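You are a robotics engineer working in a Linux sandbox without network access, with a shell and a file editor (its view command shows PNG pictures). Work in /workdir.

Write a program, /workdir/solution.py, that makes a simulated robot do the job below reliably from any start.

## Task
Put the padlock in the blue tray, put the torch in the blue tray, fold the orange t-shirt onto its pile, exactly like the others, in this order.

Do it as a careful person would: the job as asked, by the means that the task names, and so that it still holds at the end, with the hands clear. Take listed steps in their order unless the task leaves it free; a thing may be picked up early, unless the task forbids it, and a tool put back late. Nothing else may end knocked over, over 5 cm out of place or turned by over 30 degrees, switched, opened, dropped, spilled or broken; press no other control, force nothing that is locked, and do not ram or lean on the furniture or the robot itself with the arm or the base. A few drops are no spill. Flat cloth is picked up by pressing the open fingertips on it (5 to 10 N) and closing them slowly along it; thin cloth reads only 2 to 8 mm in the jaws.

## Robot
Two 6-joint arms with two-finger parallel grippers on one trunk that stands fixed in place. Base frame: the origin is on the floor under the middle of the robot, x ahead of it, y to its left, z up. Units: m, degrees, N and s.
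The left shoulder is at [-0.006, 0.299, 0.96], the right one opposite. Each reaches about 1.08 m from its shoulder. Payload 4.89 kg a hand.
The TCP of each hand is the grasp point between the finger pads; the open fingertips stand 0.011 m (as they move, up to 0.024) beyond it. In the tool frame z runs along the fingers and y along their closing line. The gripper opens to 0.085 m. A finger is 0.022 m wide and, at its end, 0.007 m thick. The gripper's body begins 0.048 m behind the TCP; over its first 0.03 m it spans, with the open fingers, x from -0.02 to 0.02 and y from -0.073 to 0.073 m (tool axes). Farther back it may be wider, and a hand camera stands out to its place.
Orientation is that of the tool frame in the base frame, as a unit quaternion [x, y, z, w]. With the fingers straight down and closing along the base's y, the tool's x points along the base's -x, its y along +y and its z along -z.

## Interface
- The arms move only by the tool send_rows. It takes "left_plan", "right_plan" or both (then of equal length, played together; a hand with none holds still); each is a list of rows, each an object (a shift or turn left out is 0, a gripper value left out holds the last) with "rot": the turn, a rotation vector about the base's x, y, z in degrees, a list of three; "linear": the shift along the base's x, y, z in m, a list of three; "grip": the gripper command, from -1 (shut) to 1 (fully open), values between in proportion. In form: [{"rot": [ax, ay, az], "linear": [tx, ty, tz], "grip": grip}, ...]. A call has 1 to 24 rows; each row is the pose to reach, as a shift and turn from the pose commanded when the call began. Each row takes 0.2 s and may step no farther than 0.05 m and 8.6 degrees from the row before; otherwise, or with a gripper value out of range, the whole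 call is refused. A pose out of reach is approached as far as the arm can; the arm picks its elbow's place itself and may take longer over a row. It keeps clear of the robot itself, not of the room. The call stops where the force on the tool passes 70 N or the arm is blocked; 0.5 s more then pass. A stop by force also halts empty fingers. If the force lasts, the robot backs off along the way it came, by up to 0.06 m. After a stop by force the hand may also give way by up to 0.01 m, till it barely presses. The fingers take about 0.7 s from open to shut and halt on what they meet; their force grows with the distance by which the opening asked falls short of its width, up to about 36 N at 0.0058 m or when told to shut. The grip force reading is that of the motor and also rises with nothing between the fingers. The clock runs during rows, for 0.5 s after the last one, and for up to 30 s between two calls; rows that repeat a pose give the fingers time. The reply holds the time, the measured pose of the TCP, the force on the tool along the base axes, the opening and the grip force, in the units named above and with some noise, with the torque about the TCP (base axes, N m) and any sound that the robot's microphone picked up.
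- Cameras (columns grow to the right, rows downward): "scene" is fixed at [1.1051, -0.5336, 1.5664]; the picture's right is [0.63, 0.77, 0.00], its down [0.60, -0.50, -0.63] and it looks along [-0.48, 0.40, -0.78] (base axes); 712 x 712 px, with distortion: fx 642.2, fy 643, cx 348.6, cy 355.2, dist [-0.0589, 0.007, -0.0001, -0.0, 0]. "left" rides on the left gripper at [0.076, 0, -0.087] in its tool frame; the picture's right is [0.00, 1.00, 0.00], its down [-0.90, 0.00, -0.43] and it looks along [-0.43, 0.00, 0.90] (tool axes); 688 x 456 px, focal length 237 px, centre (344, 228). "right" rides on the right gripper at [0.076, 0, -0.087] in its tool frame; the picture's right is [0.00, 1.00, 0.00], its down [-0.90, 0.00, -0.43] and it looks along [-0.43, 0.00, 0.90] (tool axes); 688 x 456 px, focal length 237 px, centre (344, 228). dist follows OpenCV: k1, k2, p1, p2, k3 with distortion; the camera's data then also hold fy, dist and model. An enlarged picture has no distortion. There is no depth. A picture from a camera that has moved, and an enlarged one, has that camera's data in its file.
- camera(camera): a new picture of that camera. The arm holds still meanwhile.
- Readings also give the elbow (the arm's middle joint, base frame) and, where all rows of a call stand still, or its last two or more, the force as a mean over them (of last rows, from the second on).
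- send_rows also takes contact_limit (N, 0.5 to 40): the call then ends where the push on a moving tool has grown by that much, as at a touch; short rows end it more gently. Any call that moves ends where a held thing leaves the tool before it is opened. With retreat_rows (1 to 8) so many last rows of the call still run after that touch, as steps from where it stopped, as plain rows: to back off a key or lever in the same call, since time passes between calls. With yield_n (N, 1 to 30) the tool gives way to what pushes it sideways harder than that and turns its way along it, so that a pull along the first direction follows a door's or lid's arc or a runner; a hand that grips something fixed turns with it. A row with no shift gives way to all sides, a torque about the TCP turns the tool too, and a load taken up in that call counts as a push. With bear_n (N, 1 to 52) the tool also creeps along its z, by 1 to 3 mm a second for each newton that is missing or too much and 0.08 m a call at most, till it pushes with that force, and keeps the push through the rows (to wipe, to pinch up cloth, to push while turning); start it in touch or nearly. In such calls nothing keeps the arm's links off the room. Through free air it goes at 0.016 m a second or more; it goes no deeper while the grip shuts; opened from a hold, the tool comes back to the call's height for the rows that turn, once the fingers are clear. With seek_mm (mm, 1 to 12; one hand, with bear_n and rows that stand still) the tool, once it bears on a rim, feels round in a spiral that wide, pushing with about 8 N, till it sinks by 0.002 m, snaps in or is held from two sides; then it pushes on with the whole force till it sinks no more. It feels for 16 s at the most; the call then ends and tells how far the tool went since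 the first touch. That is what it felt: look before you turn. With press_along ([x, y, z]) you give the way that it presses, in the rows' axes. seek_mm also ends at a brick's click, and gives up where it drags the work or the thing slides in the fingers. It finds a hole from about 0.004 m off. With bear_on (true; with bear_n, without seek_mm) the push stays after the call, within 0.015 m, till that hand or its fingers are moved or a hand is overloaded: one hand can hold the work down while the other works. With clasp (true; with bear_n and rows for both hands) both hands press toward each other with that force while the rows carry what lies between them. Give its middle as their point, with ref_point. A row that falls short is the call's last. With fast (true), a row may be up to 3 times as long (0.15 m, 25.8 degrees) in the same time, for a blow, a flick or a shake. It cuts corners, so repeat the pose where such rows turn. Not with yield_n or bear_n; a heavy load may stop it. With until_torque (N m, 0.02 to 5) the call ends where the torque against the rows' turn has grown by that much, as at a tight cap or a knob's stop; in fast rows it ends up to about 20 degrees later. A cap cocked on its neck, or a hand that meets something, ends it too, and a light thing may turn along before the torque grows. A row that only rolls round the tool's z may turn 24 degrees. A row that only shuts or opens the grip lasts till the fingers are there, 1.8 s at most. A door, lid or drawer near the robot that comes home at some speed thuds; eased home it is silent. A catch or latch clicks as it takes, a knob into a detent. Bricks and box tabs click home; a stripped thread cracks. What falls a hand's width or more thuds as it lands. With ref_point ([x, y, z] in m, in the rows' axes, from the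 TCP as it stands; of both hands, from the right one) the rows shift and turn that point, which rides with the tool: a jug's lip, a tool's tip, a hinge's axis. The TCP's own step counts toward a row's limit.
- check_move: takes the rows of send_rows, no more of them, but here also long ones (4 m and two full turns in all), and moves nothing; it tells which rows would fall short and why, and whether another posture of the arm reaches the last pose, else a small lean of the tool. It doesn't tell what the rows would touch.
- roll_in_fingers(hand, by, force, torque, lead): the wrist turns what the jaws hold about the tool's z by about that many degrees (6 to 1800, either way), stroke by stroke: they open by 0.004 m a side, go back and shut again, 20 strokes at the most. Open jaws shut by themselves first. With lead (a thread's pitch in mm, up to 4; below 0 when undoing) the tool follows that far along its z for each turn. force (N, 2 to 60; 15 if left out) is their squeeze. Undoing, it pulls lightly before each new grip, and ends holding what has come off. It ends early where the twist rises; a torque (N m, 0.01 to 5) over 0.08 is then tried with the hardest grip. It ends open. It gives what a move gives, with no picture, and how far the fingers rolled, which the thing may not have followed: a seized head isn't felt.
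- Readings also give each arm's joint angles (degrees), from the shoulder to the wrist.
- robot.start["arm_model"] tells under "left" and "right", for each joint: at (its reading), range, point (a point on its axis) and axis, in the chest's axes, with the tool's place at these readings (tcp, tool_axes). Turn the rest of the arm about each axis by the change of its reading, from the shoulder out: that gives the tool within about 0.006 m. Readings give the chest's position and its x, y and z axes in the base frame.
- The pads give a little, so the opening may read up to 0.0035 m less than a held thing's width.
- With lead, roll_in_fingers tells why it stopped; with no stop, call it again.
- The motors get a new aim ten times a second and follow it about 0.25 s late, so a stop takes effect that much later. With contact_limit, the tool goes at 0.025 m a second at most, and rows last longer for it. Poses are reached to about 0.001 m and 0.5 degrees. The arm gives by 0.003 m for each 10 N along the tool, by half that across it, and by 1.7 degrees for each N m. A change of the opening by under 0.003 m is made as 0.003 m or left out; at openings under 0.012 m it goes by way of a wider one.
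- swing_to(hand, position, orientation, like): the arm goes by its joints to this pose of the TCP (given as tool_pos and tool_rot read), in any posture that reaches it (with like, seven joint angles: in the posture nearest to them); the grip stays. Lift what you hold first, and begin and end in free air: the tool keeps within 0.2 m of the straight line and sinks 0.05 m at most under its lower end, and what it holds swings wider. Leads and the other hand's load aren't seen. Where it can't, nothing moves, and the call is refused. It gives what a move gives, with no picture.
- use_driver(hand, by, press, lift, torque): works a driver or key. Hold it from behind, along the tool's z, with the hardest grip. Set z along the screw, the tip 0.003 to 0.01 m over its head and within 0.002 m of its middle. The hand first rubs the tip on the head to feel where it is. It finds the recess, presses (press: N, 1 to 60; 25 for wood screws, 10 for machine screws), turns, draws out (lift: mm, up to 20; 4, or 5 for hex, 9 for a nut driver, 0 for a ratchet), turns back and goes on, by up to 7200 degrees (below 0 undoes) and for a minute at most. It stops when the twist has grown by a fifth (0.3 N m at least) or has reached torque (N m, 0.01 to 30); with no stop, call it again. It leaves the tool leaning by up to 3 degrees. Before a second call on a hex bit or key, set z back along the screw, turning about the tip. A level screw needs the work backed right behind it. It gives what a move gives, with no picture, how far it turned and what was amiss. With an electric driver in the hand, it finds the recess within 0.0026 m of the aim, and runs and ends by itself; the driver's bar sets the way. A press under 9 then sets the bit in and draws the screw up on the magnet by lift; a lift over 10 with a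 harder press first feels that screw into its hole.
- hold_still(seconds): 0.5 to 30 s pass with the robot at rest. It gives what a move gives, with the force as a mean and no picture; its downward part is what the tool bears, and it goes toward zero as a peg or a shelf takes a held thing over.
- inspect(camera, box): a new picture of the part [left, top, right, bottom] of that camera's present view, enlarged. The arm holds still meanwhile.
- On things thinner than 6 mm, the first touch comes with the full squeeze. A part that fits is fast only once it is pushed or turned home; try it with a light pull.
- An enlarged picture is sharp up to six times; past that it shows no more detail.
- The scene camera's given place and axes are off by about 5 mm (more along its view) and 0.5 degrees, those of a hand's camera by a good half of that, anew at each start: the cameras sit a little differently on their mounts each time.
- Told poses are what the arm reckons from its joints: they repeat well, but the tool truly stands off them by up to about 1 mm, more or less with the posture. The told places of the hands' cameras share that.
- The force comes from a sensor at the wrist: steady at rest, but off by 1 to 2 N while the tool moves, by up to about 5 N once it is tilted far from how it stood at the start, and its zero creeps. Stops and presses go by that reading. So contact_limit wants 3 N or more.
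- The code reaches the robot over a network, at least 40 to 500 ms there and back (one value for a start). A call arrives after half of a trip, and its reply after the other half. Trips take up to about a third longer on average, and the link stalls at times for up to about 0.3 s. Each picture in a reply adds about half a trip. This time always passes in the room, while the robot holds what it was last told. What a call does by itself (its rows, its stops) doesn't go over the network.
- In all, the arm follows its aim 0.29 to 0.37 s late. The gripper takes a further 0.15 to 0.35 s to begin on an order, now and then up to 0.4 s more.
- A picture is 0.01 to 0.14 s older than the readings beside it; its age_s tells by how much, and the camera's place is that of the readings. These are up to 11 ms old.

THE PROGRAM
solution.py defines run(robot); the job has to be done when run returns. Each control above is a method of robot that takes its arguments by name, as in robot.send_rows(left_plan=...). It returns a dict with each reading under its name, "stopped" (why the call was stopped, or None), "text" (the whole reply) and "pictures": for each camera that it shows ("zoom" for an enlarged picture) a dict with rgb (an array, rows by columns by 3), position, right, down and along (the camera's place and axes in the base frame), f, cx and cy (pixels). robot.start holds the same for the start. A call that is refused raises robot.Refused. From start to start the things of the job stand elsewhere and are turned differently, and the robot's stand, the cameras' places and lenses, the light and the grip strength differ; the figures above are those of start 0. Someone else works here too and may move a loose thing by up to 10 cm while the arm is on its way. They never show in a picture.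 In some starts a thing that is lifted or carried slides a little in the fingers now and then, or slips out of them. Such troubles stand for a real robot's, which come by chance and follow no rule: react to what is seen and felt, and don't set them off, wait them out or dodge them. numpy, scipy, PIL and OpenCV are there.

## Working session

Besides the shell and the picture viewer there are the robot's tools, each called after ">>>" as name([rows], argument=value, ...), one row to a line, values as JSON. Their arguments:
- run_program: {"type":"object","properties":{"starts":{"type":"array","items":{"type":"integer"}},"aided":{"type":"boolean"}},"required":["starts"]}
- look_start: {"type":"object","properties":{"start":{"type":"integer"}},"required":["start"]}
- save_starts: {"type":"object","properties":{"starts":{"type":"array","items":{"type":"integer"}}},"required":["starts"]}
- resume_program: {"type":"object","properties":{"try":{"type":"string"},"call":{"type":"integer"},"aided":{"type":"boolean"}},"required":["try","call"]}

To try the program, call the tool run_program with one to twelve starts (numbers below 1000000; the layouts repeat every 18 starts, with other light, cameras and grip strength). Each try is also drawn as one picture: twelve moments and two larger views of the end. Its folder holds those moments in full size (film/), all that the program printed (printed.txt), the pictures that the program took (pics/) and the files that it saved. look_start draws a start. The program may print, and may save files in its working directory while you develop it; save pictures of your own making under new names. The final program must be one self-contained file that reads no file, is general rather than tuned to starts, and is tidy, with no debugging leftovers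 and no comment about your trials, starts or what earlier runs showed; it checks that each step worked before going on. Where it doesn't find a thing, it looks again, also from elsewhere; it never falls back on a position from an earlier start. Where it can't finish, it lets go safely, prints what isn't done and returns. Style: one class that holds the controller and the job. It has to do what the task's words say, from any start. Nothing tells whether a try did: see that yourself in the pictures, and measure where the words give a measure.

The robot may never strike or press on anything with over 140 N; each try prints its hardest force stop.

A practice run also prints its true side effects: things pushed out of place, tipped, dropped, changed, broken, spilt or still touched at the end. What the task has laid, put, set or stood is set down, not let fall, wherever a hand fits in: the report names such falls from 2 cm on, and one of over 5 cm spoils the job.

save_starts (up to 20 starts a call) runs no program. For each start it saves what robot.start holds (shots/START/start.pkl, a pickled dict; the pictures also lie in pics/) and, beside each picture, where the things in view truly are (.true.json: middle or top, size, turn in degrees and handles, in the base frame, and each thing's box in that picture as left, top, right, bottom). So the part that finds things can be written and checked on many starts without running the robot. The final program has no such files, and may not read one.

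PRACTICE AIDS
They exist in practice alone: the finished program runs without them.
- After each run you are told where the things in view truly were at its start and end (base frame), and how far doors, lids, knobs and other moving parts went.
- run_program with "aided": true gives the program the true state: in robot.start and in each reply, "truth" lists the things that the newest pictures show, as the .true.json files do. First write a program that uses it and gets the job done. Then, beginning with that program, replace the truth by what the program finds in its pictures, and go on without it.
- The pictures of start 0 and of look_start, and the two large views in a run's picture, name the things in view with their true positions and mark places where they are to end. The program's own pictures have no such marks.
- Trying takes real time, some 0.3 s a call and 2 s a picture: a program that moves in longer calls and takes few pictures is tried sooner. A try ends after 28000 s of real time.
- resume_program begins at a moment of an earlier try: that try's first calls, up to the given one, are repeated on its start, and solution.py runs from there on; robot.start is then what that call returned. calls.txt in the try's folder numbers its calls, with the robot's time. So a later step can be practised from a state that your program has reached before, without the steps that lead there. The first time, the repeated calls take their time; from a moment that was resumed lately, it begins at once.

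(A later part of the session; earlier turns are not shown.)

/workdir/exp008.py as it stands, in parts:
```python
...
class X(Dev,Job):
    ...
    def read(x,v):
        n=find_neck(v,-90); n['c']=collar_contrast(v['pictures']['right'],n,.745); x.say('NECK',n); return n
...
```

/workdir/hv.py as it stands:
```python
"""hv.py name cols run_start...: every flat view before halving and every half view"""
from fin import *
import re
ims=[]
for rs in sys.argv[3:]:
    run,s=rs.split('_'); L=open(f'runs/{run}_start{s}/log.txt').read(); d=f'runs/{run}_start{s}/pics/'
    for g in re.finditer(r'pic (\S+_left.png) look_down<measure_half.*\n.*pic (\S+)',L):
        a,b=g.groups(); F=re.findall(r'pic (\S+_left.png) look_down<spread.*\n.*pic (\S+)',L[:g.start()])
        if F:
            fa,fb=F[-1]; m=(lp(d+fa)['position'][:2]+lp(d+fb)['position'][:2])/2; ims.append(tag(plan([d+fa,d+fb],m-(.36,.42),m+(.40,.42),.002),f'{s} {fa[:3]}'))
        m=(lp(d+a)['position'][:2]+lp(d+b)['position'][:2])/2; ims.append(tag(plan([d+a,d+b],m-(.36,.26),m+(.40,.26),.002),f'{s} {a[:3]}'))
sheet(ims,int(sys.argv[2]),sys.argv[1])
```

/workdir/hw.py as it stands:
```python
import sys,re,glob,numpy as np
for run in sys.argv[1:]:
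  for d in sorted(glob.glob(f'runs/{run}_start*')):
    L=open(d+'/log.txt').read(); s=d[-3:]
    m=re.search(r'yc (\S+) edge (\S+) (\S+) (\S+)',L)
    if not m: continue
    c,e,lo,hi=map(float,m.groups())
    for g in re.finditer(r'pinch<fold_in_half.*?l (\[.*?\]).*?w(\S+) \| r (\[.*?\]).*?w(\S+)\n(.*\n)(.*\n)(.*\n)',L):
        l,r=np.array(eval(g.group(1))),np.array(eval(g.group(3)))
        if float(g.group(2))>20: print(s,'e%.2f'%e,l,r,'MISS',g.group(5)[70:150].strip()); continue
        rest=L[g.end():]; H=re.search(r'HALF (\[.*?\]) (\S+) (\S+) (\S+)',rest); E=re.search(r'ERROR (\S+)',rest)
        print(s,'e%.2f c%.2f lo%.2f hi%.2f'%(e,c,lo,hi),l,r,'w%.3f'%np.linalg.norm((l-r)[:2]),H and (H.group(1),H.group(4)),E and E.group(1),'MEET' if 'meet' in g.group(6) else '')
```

View /workdir/view/s274.png

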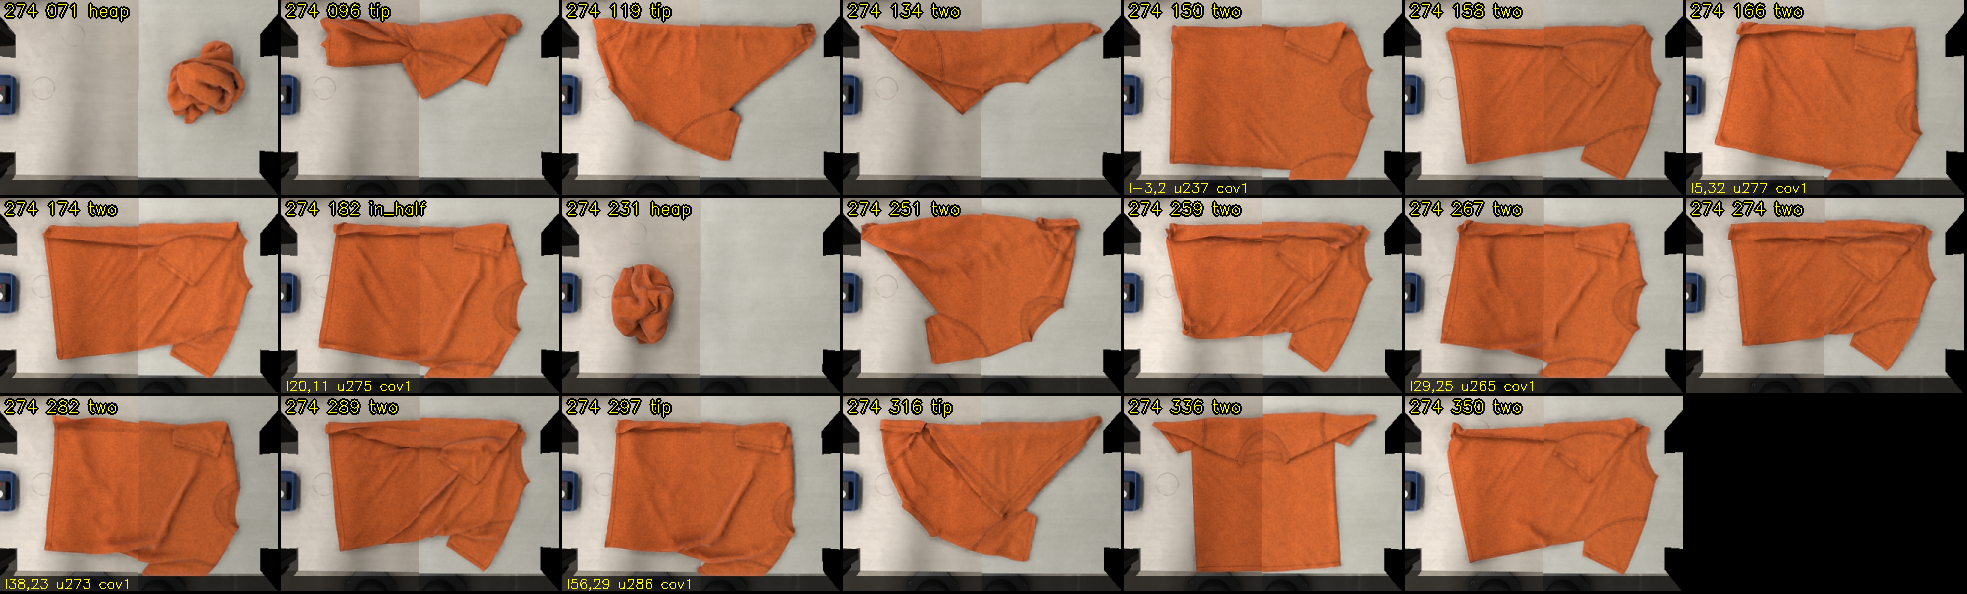

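View /workdir/view/s285.png

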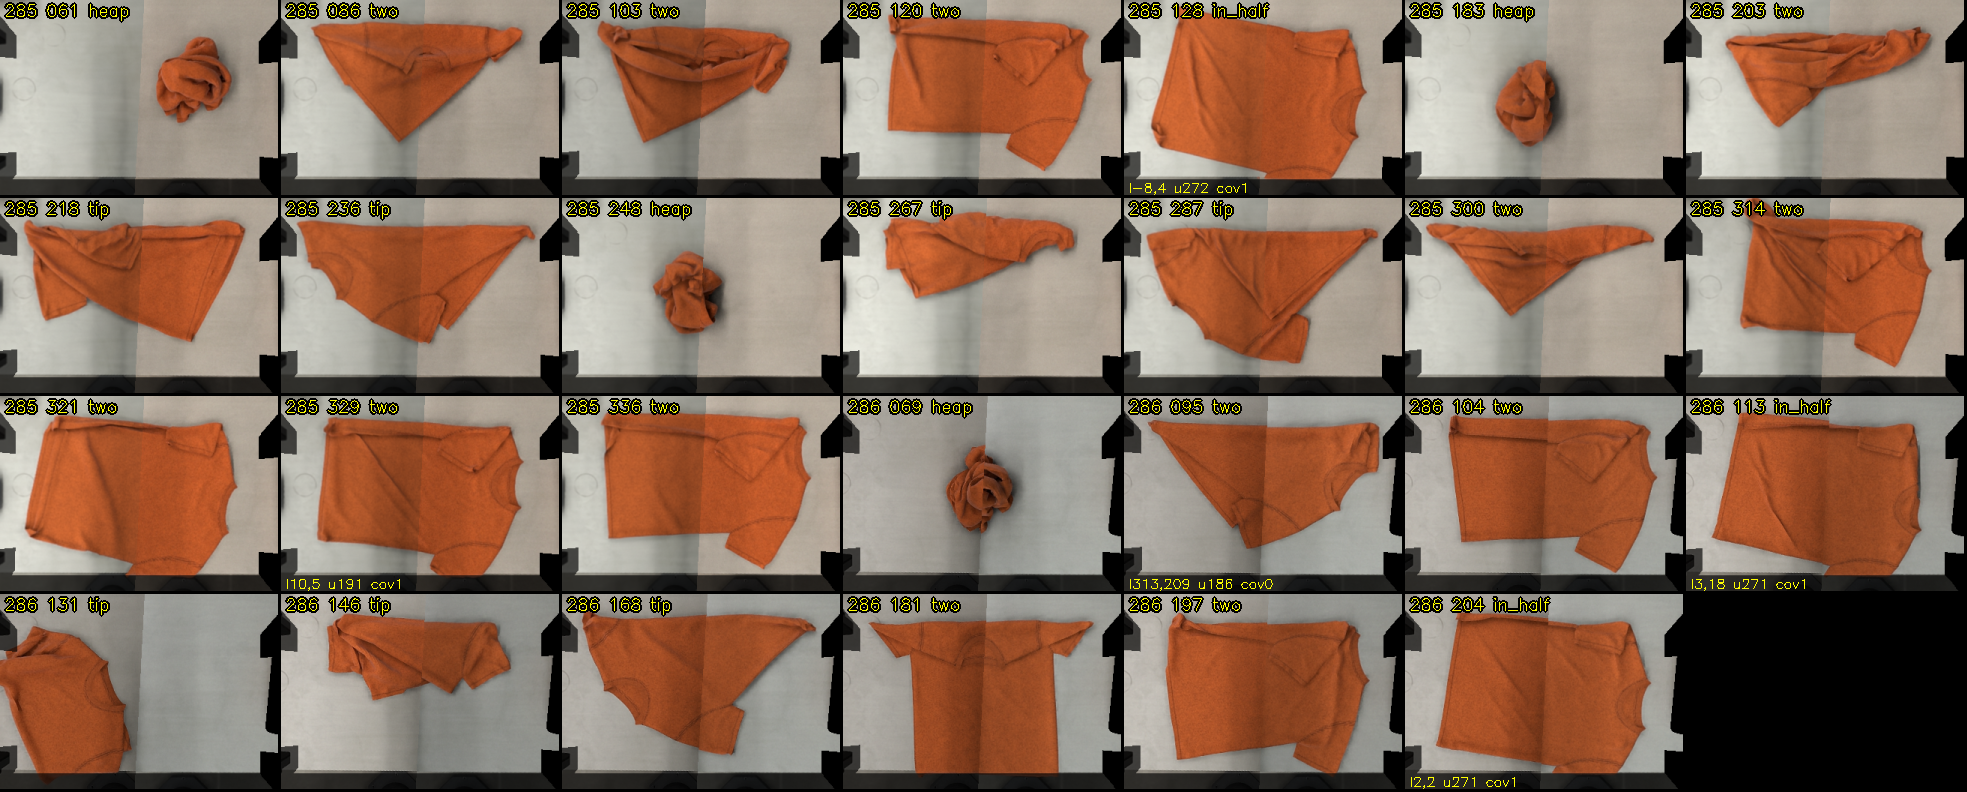

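```bash
cd /workdir && for s in 286 270 285; do echo == $s; grep -E "half_line|fold_in_half|measure_half|SETBACK" runs/022_start$s/log.txt | cut -c8-230 | head -14; done; python3 hv.py h022 6 022_286 022_270 022_285 022_274 022_277 022_284; python3 hw.py 022
```

```text
== 286
 t=182.1 take_half_line<fold_in_half<fold_onto_pile<fold_shirt n=4 | r [0.67, 0.077, 0.882] F[-0.3, -0.7, -0.1] w85.2
 t=185.1 pinch<take_half_line<fold_in_half<fold_onto_pile n=10 | r [0.67, 0.118, 0.767] F[-0.9, -0.2, 6.4] w4.0
 t=186.6 haul<take_half_line<fold_in_half<fold_onto_pile n=3 | r [0.632, 0.128, 0.773] F[0.3, -0.2, 0.2] w4.0
 t=188.8 take_half_line<fold_in_half<fold_onto_pile<fold_shirt n=6 | l [1.01, 0.092, 0.884] F[-1.3, 1.0, -0.9] w85.2
 t=191.6 pinch<take_half_line<fold_in_half<fold_onto_pile n=10 | l [1.01, 0.053, 0.771] F[-1.9, 1.0, 4.8] w4.8
 t=194.7 haul<guide<fold_in_half<fold_onto_pile n=11 | l [0.963, -0.023, 1.144] F[-3.3, 0.4, -1.6] w4.0 | r [0.58, -0.04, 1.159] F[-0.9, 0.2, 1.6] w4.0
 t=199.3 haul<guide<fold_in_half<fold_onto_pile n=14 | l [0.981, 0.359, 0.781] F[-0.3, -0.2, 1.6] w4.0 | r [0.584, 0.347, 0.775] F[-1.7, -0.4, 2.3] w4.0
 t=203.2 let_go<look_down<measure_half<measure_half n=11 | l [0.848, 0.427, 1.122] F[0.3, 0.9, 0.3] w84.8 | r [0.812, -0.094, 1.121] F[-1.3, 0.0, 0.2] w85.2
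125_left.png look_down<measure_half<measure_half<fold_onto_pile
126_right.png look_down<measure_half<measure_half<fold_onto_pile
 the shirt's halves do not lie evenly
 t=403.6 take_half_line<fold_in_half<fold_onto_pile<fold_shirt n=5 | r [0.658, 0.057, 0.881] F[-0.3, -0.1, -1.0] w85.2
 t=406.4 pinch<take_half_line<fold_in_half<fold_onto_pile n=10 | r [0.658, 0.098, 0.766] F[-1.0, -0.0, 5.0] w6.0
 t=408.8 haul<take_half_line<fold_in_half<fold_onto_pile n=3 | r [0.628, 0.106, 0.773] F[0.4, 0.0, 0.0] w4.0
== 270
 t=156.7 take_half_line<fold_in_half<fold_onto_pile<fold_shirt n=5 | l [0.627, -0.255, 0.881] F[-0.5, -0.1, 0.0] w85.3
 t=159.5 pinch<take_half_line<fold_in_half<fold_onto_pile n=10 | l [0.627, -0.294, 0.766] F[-0.5, 0.0, 4.4] w6.4
 t=161.7 take_half_line<fold_in_half<fold_onto_pile<fold_shirt n=5 | r [0.979, -0.334, 0.883] F[0.9, 0.2, 0.0] w85.3
 t=165.3 pinch<take_half_line<fold_in_half<fold_onto_pile n=10 | r [0.98, -0.293, 0.768] F[1.5, 0.3, 3.3] w3.2
 t=168.0 haul<guide<fold_in_half<fold_onto_pile n=10 | l [0.583, -0.275, 1.156] F[-0.6, -2.9, 0.8] w3.2 | r [0.94, -0.289, 1.159] F[0.8, 0.2, -0.5] w3.2
 t=171.8 haul<guide<fold_in_half<fold_onto_pile n=15 | l [0.58, 0.11, 0.776] F[-0.9, -3.1, 0.9] w3.2 | r [0.936, 0.094, 0.773] F[1.3, 0.5, 1.2] w3.2
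 t=175.7 let_go<look_down<measure_half<measure_half n=12 | l [0.834, 0.176, 1.121] F[-0.3, -1.2, -0.2] w85.3 | r [0.854, -0.336, 1.123] F[1.3, 0.0, -0.5] w85.3
114_left.png look_down<measure_half<measure_half<fold_onto_pile
115_right.png look_down<measure_half<measure_half<fold_onto_pile
== 285
 t=230.6 take_half_line<fold_in_half<fold_onto_pile<fold_shirt n=4 | r [0.663, 0.085, 0.881] F[-0.1, -0.3, 1.0] w85.1
 t=233.4 pinch<take_half_line<fold_in_half<fold_onto_pile n=10 | r [0.663, 0.126, 0.766] F[0.3, -1.4, 5.8] w5.1
 t=235.6 haul<take_half_line<fold_in_half<fold_onto_pile n=3 | r [0.625, 0.138, 0.773] F[1.4, -0.6, -0.3] w3.2
 t=237.6 take_half_line<fold_in_half<fold_onto_pile<fold_shirt n=6 | l [1.008, 0.087, 0.884] F[0.7, -0.4, 0.0] w85.1
 t=241.0 pinch<take_half_line<fold_in_half<fold_onto_pile n=10 | l [1.009, 0.046, 0.768] F[-0.3, 0.1, 3.8] w6.5
 t=244.1 haul<guide<fold_in_half<fold_onto_pile n=11 | l [0.964, -0.02, 1.146] F[0.6, -0.3, -0.6] w5.5 | r [0.573, -0.038, 1.158] F[0.4, -1.1, -0.4] w3.2
 t=247.7 haul<guide<fold_in_half<fold_onto_pile n=14 | l [0.981, 0.36, 0.78] F[-0.4, -1.5, 0.5] w5.5 | r [0.575, 0.348, 0.776] F[0.9, -1.3, 0.5] w3.2
 t=251.6 let_go<look_down<measure_half<measure_half n=11 | l [0.85, 0.428, 1.123] F[0.4, -0.6, -0.3] w84.7 | r [0.815, -0.093, 1.121] F[0.0, -0.3, 0.2] w85.1
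140_left.png look_down<measure_half<measure_half<fold_onto_pile
141_right.png look_down<measure_half<measure_half<fold_onto_pile
 the shirt does not lie neatly on its pile
 the shirt is not to be seen
```

View /workdir/view/h022.png

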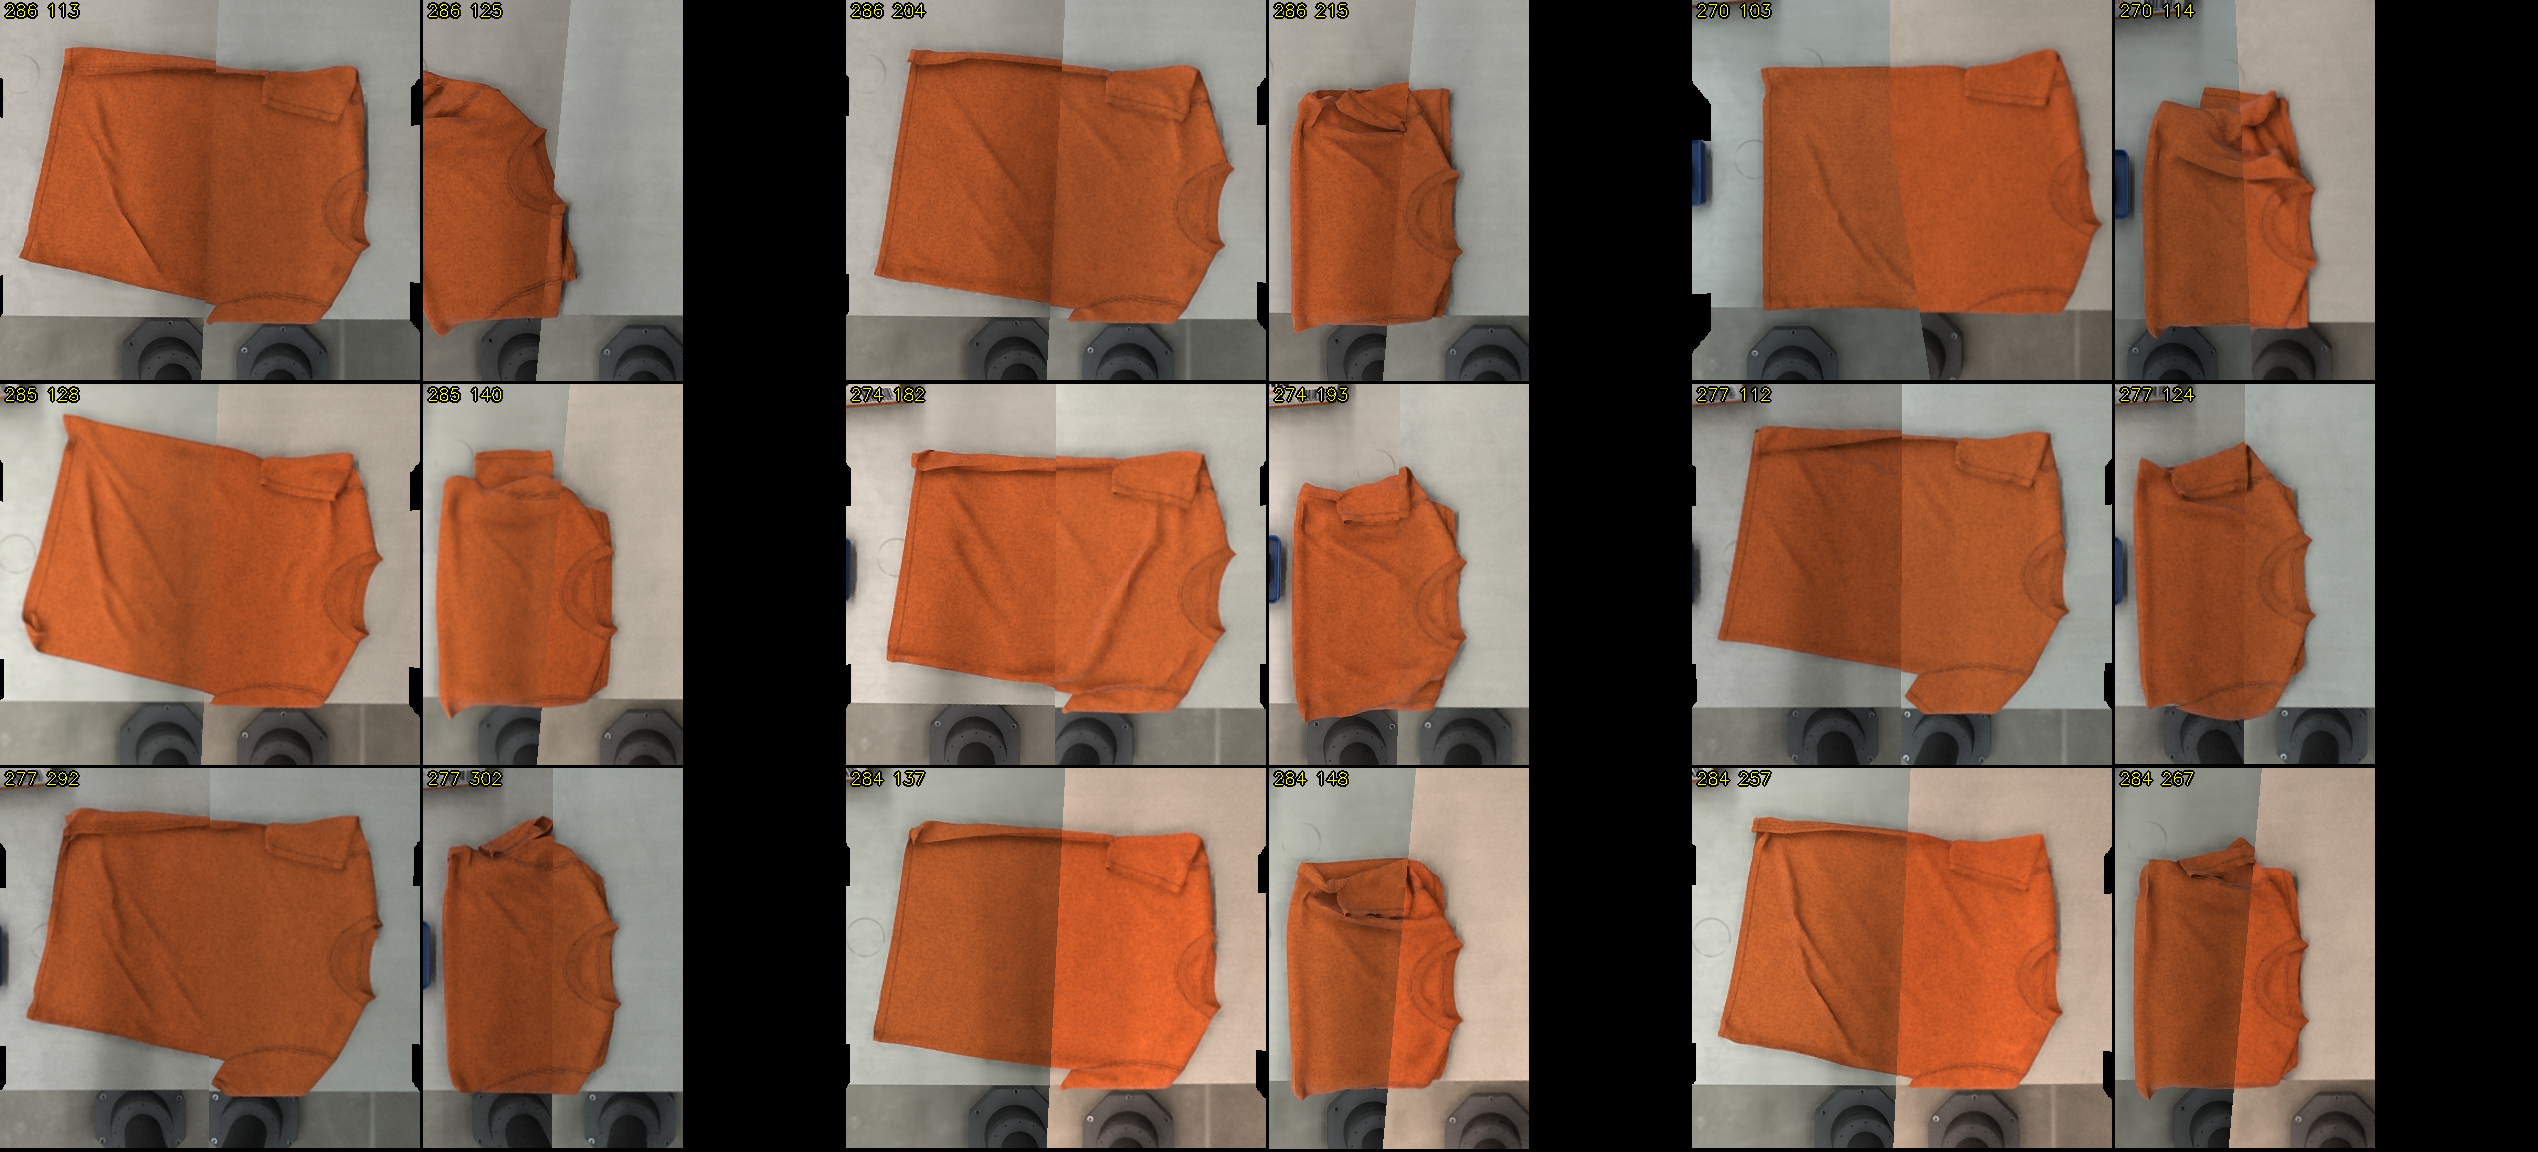

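View /workdir/view/s277.png

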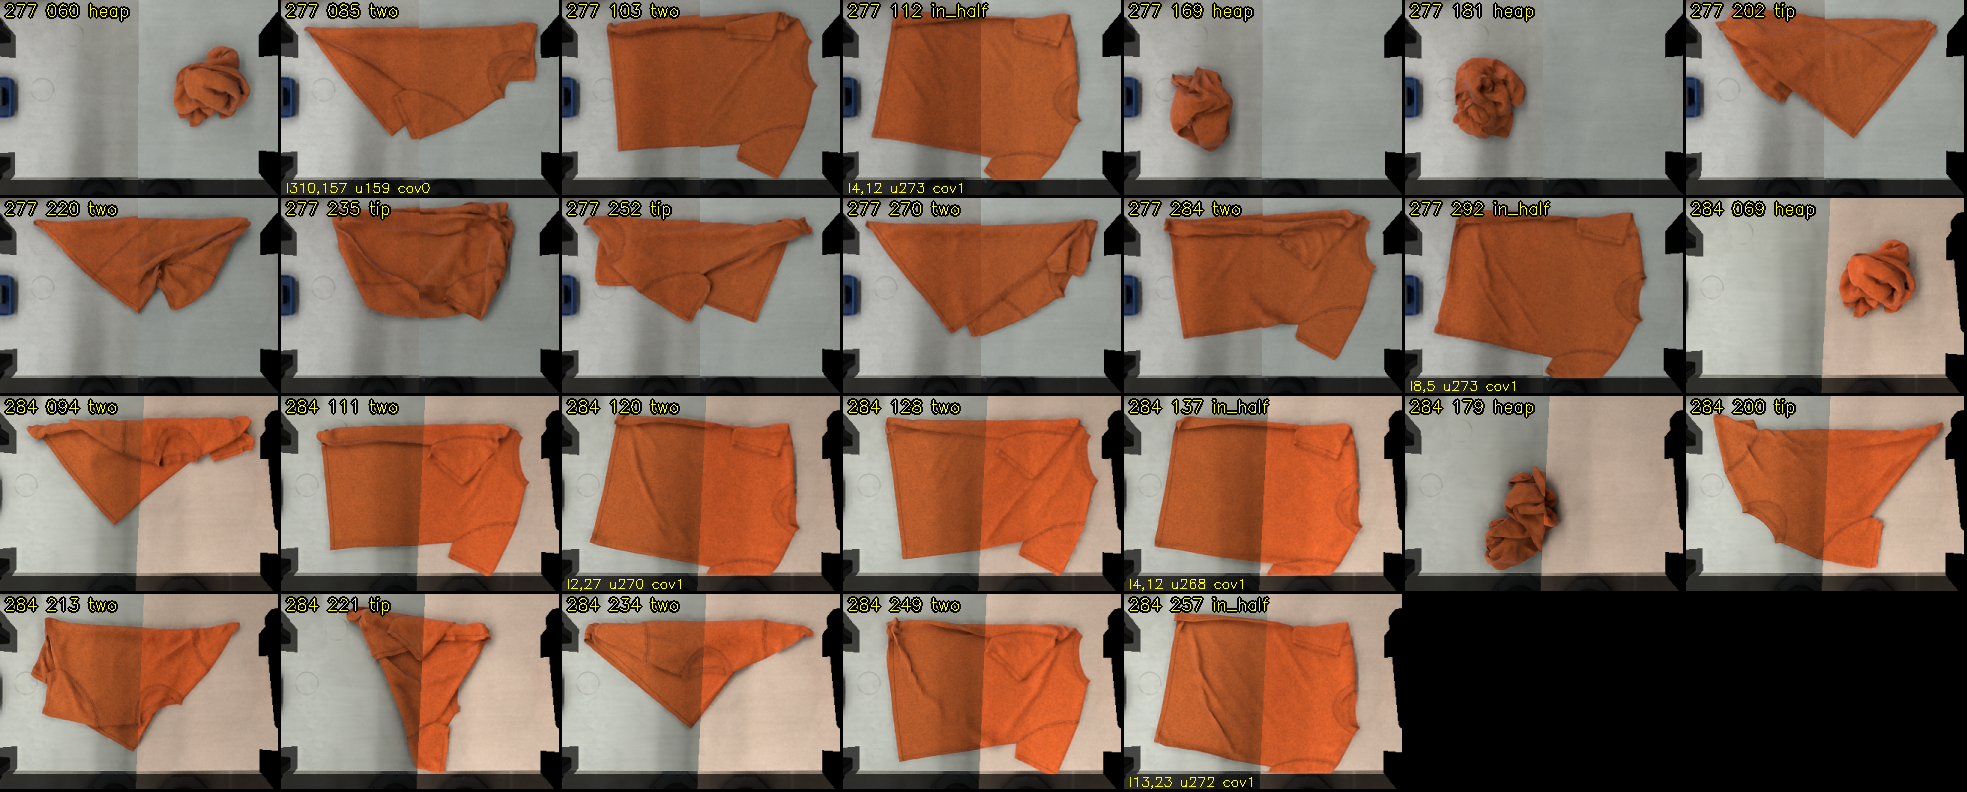

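```bash
cd /workdir; cat fl.py; python3 fl.py 2>&1 | cut -c1-220 | tail -60; python3 fe.py 015 020 | cut -c1-200; sed -n '/def take_fold_line/,/def lay_on_pile/p' core_020.py
```

```text
import sys,re,glob,numpy as np
for d in sorted(glob.glob('runs/0*_start*')):
    try: L=open(d+'/log.txt').read()
    except: continue
    for g in re.finditer(r'pinch<take_fold_line.*?l \[.*?F(\[.*?\]) w(\S+) \| r .*?F(\[.*?\]) w(\S+)\n',L):
        rest=L[g.end():]; k=rest.find('lay_on_pile')
        if k<0: continue
        re2=re.findall(r'pinch<take_fold_line.*? w(\S+)\n',rest[:k]); lift=re.findall(r'guide<lay_on_pile.*?w(\S+) \| r .*?w(\S+)\n',rest)[:3]
        E=re.search(r'ERROR (\S+)',rest); H=re.findall(r'HALF .*? (\S+)\n',L[:g.start()])
        print(d[5:],H[-1:],'L',g.group(2),eval(g.group(1))[2],'R',g.group(4),eval(g.group(3))[2],re2,lift,E and E.group(1))
012_start185 ['True'] L 5.6 6.6 R 6.8 9.8 [] [('2.9', '6.5'), ('2.9', '6.5'), ('2.9', '6.5')] None
012_start191 ['True'] L 4.6 10.5 R 4.6 7.1 [] [('3.5', '3.8'), ('3.5', '3.8'), ('3.5', '3.8')] None
013_start202 ['0.3576'] L 3.2 7.7 R 8.4 7.5 [] [('3.2', '7.6'), ('3.2', '7.6'), ('3.2', '7.6')] 0.0205
013_start203 ['0.3581'] L 6.6 8.5 R 6.6 8.7 [] [('4.3', '6.2'), ('4.3', '6.2'), ('3.9', '6.2')] None
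014_start216 ['0.3525'] L 6.0 7.3 R 3.2 9.5 [] [('2.8', '3.2'), ('2.8', '3.2')] None
014_start217 ['0.3755'] L 3.6 7.2 R 4.8 7.4 [] [('3.6', '4.8'), ('3.6', '4.8'), ('3.1', '4.8')] 0.033
014_start217 ['0.3633'] L 7.7 7.1 R 7.7 9.3 [] [('2.9', '6.7')] None
014_start219 ['0.3626'] L 3.6 10.6 R 2.3 10.3 [] [('3.1', '2.3'), ('3.1', '2.3'), ('3.1', '2.3')] 0.0734
014_start220 ['0.3631'] L 4.9 10.8 R 6.5 9.6 [] [('4.2', '5.7'), ('4.2', '5.7'), ('4.2', '5.7')] 0.0185
014_start225 ['0.3562'] L 5.5 7.9 R 7.3 9.6 [] [('3.3', '6.4'), ('3.3', '6.4'), ('3.3', '6.4')] 0.0205
014_start230 ['0.3638'] L 4.0 10.0 R 3.2 9.7 [] [('3.6', '3.2'), ('3.2', '3.2'), ('3.2', '3.2')] 0.0828
014_start231 ['0.358'] L 3.2 7.3 R 4.5 8.3 [] [('3.2', '4.5'), ('3.2', '4.5'), ('3.2', '4.5')] 0.0225
015_start237 ['0.3533'] L 4.4 9.7 R 8.8 8.9 [] [('3.2', '4.4'), ('3.2', '4.4'), ('3.2', '4.4')] 0.0165
015_start238 ['0.3577'] L 3.3 8.4 R 5.5 12.7 [] [('2.4', '4.0'), ('2.0', '4.0'), ('2.0', '4.0')] None
015_start242 ['0.3466'] L 6.5 9.6 R 6.0 8.0 [] [('4.4', '4.4'), ('4.1', '4.4'), ('4.4', '4.4')] 0.0048
015_start244 ['0.3496'] L 3.4 12.2 R 6.5 8.8 [] [('3.0', '5.7'), ('3.0', '5.7'), ('3.0', '5.7')] 0.0106
015_start246 ['0.3551'] L 6.0 10.6 R 3.6 9.3 ['6.0'] [('4.8', '4.8'), ('4.8', '4.8'), ('4.8', '4.8')] 0.0182
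020_start252 ['0.3509'] L 5.7 8.5 R 5.2 8.8 [] [('4.4', '4.7'), ('4.4', '4.7'), ('4.4', '4.4')] 0.0188
020_start253 ['0.3557'] L 5.9 8.8 R 7.3 7.6 [] [('4.5', '6.4'), ('4.5', '5.6'), ('4.5', '5.6')] 0.013
020_start255 ['0.3552'] L 7.2 7.5 R 5.6 10.0 [] [('1.9', '4.3'), ('1.9', '4.3'), ('1.9', '4.3')] 0.0136
020_start258 ['0.3554'] L 6.4 9.3 R 6.8 8.1 [] [('5.2', '5.2'), ('4.8', '4.8'), ('4.8', '4.8')] 0.0104
020_start261 ['0.3506'] L 3.9 8.5 R 4.8 9.4 [] [('3.7', '4.8'), ('3.7', '4.8'), ('3.7', '4.8')] 0.018
020_start263 ['0.3466'] L 4.1 8.8 R 6.7 8.6 [] [('3.5', '6.5'), ('3.5', '6.5'), ('3.5', '6.5')] 0.026
020_start263 ['0.3497'] L 7.6 8.5 R 3.2 7.6 ['5.1'] [('3.2', '3.2'), ('3.2', '3.2'), ('3.2', '3.2')] 0.028
020_start263 ['0.3505'] L 3.5 8.5 R 5.9 7.9 [] [('3.2', '3.2'), ('3.2', '3.2'), ('3.2', '3.2')] None
020_start265 ['0.3614'] L 6.0 10.5 R 7.2 8.3 [] [('3.2', '4.8'), ('3.2', '4.8'), ('3.2', '4.8')] 0.018
020_start266 ['0.3652'] L 2.9 8.6 R 8.0 10.4 [] [('2.5', '5.5'), ('2.5', '5.5'), ('2.5', '5.5')] 0.03
020_start267 ['0.375'] L 6.9 6.7 R 3.7 13.0 ['3.2', '5.5'] [('3.2', '4.4'), ('3.2', '4.4'), ('3.2', '4.4')] 0.022
020_start268 ['0.3529'] L 4.1 6.9 R 7.2 8.5 [] [('3.5', '6.4'), ('3.5', '6.1'), ('3.5', '6.1')] 0.0121
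020_start269 ['0.3505'] L 8.6 9.1 R 5.5 11.8 [] [('4.7', '4.7'), ('4.3', '4.7'), ('4.3', '4.7')] 0.0085
021_start266 ['0.365'] L 5.1 8.3 R 6.8 8.2 [] [('3.6', '5.1'), ('3.6', '5.1'), ('3.6', '5.1')] 0.015
022_start270 ['0.3444'] L 6.0 9.0 R 6.9 9.0 ['6.9'] [('4.1', '6.4'), ('4.1', '6.0'), ('4.1', '6.0')] 0.0193
022_start272 ['0.3697'] L 4.9 9.4 R 6.1 7.1 [] [('2.0', '4.3'), ('2.0', '4.3'), ('2.3', '4.9')] 0.0166
022_start274 ['0.3589'] L 3.6 8.2 R 3.9 9.8 [] [('3.1', '3.9'), ('2.8', '3.9'), ('2.8', '3.9')] 0.0266
022_start275 ['0.3558'] L 4.4 9.9 R 8.5 7.9 [] [('4.0', '7.2'), ('4.0', '7.2'), ('4.0', '7.2')] 0.0086
022_start277 ['0.3581'] L 3.6 9.9 R 3.6 10.8 ['3.6', '5.6'] [('3.1', '4.8'), ('3.1', '4.8'), ('3.1', '4.8')] 0.0245
022_start277 ['0.3538'] L 5.9 9.2 R 7.3 8.4 [] [('4.5', '6.7'), ('4.5', '6.4'), ('4.5', '6.7')] 0.0056
022_start278 ['0.3623'] L 3.9 9.9 R 7.3 8.9 [] [('3.1', '3.9'), ('3.1', '3.9'), ('3.1', '3.9')] 0.0161
022_start280 ['0.3617'] L 6.0 10.4 R 7.6 9.2 [] [('5.2', '6.0'), ('4.8', '6.0'), ('4.8', '6.4')] 0.0107
022_start281 ['0.3534'] L 6.0 8.7 R 4.8 7.2 [] [('4.8', '4.8'), ('4.4', '4.4'), ('4.8', '4.4')] 0.008
022_start282 ['0.3527'] L 7.6 10.0 R 5.6 8.0 [] [('5.3', '5.3'), ('5.3', '5.3'), ('5.3', '5.3')] 0.0091
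022_start284 ['0.355'] L 3.2 8.4 R 3.2 8.9 ['4.0'] [('3.2', '3.6'), ('4.3', '5.0'), ('4.0', '4.7')] 0.0082
022_start284 ['0.3499'] L 6.8 9.3 R 6.5 8.0 [] [('4.3', '5.0'), ('4.0', '4.7'), ('4.3', '4.7')] 0.0082
022_start285 ['0.3587'] L 5.5 8.8 R 4.0 7.9 ['6.1'] [('4.4', '5.1'), ('4.0', '5.1'), ('4.0', '5.1')] 0.041
022_start286 ['0.3413'] L 7.6 12.7 R 4.8 8.0 [] [('4.8', '4.0'), ('4.4', '4.0'), ('4.4', '4.0')] 0.0173
015_start237 0.3533 pile [180, 174, 141, 143] out [0, 9, 4, 1] size [9, 5] collar [171, 2] [-14, 0] 0.0165
015_start242 0.3466 pile [178, 173, 140, 140] out [7, -1, -5, 3] size [6, -2] collar [169, 5] [-10, -3] 0.0048
015_start244 0.3496 pile [181, 174, 142, 142] out [11, -4, -2, 7] size [7, 5] collar [173, 4] [-7, -11] 0.0106
015_start246 0.3551 pile [181, 175, 141, 142] out [17, -2, -5, 12] size [15, 7] collar [170, 5] [9, -22] 0.0182
020_start252 0.3509 pile [178, 175, 146, 147] out [-5, 13, 12, -6] size [8, 6] collar [169, 8] [-14, -10] 0.0188
020_start253 0.3557 pile [179, 175, 140, 144] out [12, 7, 4, -4] size [19, 0] collar [171, 2] [-10, -7] 0.013
020_start255 0.3552 pile [180, 175, 140, 145] out [12, -5, 5, -5] size [7, -1] collar [172, 1] [-12, -3] 0.0136
020_start258 0.3554 pile [177, 174, 140, 143] out [4, 2, 10, -2] size [6, 8] collar [168, 3] [-5, 2] 0.0104
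020_start261 0.3506 pile [178, 174, 140, 140] out [2, 16, 6, 0] size [18, 6] collar [170, 6] [-11, -11] 0.018
020_start263 0.3466 pile [180, 172, 142, 142] out [-2, 26, 6, 0] size [24, 6] collar [172, 4] [-15, -6] 0.026
020_start263 0.3497 pile [180, 172, 140, 144] out [-4, 28, -6, -2] size [24, -8] collar [173, 1] [-10, -10] 0.028
020_start263 0.3505 pile [180, 174, 140, 142] out [-4, 42, -6, -2] size [38, -8] collar [170, 3] [-13, 1] None
020_start265 0.3614 pile [179, 174, 141, 141] out [1, 16, 1, 0] size [17, 1] collar [170, 6] [-12, -5] 0.018
020_start266 0.3652 pile [182, 172, 142, 138] out [26, -4, 0, 8] size [22, 8] collar [173, 7] [3, -12] 0.03
020_start267 0.375 pile [178, 174, 138, 142] out [6, 20, -2, 0] size [26, -2] collar [170, 3] [3, -14] 0.022
020_start268 0.3529 pile [176, 175, 140, 141] out [12, -6, 11, -2] size [6, 9] collar [168, 3] [-8, 1] 0.0121
020_start269 0.3505 pile [178, 172, 140, 142] out [4, 2, 6, -2] size [6, 4] collar [172, 3] [-12, -8] 0.0085
    def take_fold_line(self, neck, length, outline):
        """Pinches all layers at both ends of the near side's fold line; returns each hand's place along the finished fold."""
        def grasp(hand):
            return pinch_pose(hand, on_shirt(neck, downs[hand], -FOLD_LINE), neck["yaw"], PINCH, floor=TABLE + 0.0005)

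        top, bottom = np.ravel(ends_of(outline, neck, [-FOLD_LINE]))
        downs = {"right": max(0.068, top + 0.028, 2 * length - SHIRT_LENGTH + 0.035), "left": bottom - 0.018}
        self.pinch(**{hand: grasp(hand) for hand in HANDS})
        for shift in (0.012, 0.012, -0.018):
            if self.opening("right") > ALL_LAYERS:
                break
            downs["right"] += shift
            self.move(right=[(None, None, PINCH), (), (self.position("right") + 0.03 * UP,)])
            self.pinch(right=grasp("right"))
        return {hand: length / 2 - down + 0.01 - 0.002 * SIDE[hand] for hand, down in downs.items()}

    def lay_on_pile(self, start, offsets):
```

```bash
cd /workdir && grep -B6 -A3 "did not come between" runs/022_start281/log.txt | cut -c1-220; python3 - <<'E'
import re,ast,collections
s=open('core.py').read()
t=ast.parse(s)
names=collections.Counter(re.findall(r'[A-Za-z_]\w*',s))
defs=[n.name for n in ast.walk(t) if isinstance(n,(ast.FunctionDef,ast.ClassDef))]
for n in t.body:
    if isinstance(n,ast.Assign):
        defs+=[x.id for tt in n.targets for x in ast.walk(tt) if isinstance(x,ast.Name)]
print('once:',[d for d in defs if names[d]<2])
for f in ast.walk(t):
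    if isinstance(f,ast.FunctionDef):
        st={x.id for x in ast.walk(f) if isinstance(x,ast.Name) and isinstance(x.ctx,ast.Store)}|{a.arg for a in f.args.args}
        ld={x.id for x in ast.walk(f) if isinstance(x,ast.Name) and isinstance(x.ctx,ast.Load)}
        u=st-ld-{'_','self'}
        if u: print(f.name,u)
print([ (i+1,len(l)) for i,l in enumerate(s.split('\n')) if len(l)>130])
print(sum(len(l)>120 for l in s.split('\n')))
print([l for l in s.split('\n') if '#' in l])
E
for s in 274 285; do awk -F'[][]' '/t=/{print $2, $3}' runs/022_start$s/log.txt | awk 'NR%40==0{print $1,$2}' | tr '\n' ';'; echo; done
```

```text
[   14] t=9.0 pick_up<put_in_tray n=1 | l [0.633, 0.425, 0.836] F[-0.2, 0.4, 0.2] w85.1
   pic 010_left.png pick_up<put_in_tray
[   17] t=11.0 pick_up<put_in_tray n=3 | l [0.633, 0.425, 0.801] F[-0.3, 0.1, 0.8] w64.4
[   21] t=13.4 pick_up<put_in_tray n=1 | l [0.633, 0.425, 0.766] F[-0.5, -0.2, 0.6] w64.4
[   23] t=15.3 pick_up<put_in_tray n=1 | l [0.633, 0.425, 0.766] F[-0.2, 0.1, 0.5] w0.0
[   25] t=17.9 pick_up<put_in_tray n=4 | l [0.633, 0.425, 0.865] F[-0.3, 0.6, 0.3] w64.4
SETBACK the padlock did not come between the jaws
[   30] t=20.6 search<put_in_tray n=4 | l [0.814, 0.299, 1.093] F[-0.5, -0.9, 0.9] w85.1 | r [0.5, -0.55, 1.2] F[-0.6, -0.2, 0.0] w85.1
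   pic 018_left.png search<put_in_tray
[   34] t=23.1 search<put_in_tray n=1 | l [0.813, 0.3, 1.093] F[-0.6, -1.0, 0.9] w85.1 | r [0.5, -0.55, 1.2] F[-0.1, -0.4, -0.6] w85.1
once: ['__init__']
[(335, 135), (794, 132), (984, 131), (993, 136), (1012, 134), (1095, 137), (1112, 138), (1208, 135), (1232, 133), (1271, 134)]
49
['# ---------------------------------------------------------------- geometry', '# ---------------------------------------------------------------- pictures', '    # ------------------------------------------------------------ moving', '    # ------------------------------------------------------------ looking', '    # ------------------------------------------------------------ padlock and torch', '    # ------------------------------------------------------------ cloth', '    # ------------------------------------------------------------ the job']
157 t=92.3;2958 t=257.3;4241 t=414.0;5453 t=569.7;6667 t=726.1;
539 t=99.4;3175 t=251.6;4198 t=378.0;5590 t=526.3;7002 t=680.1;
```

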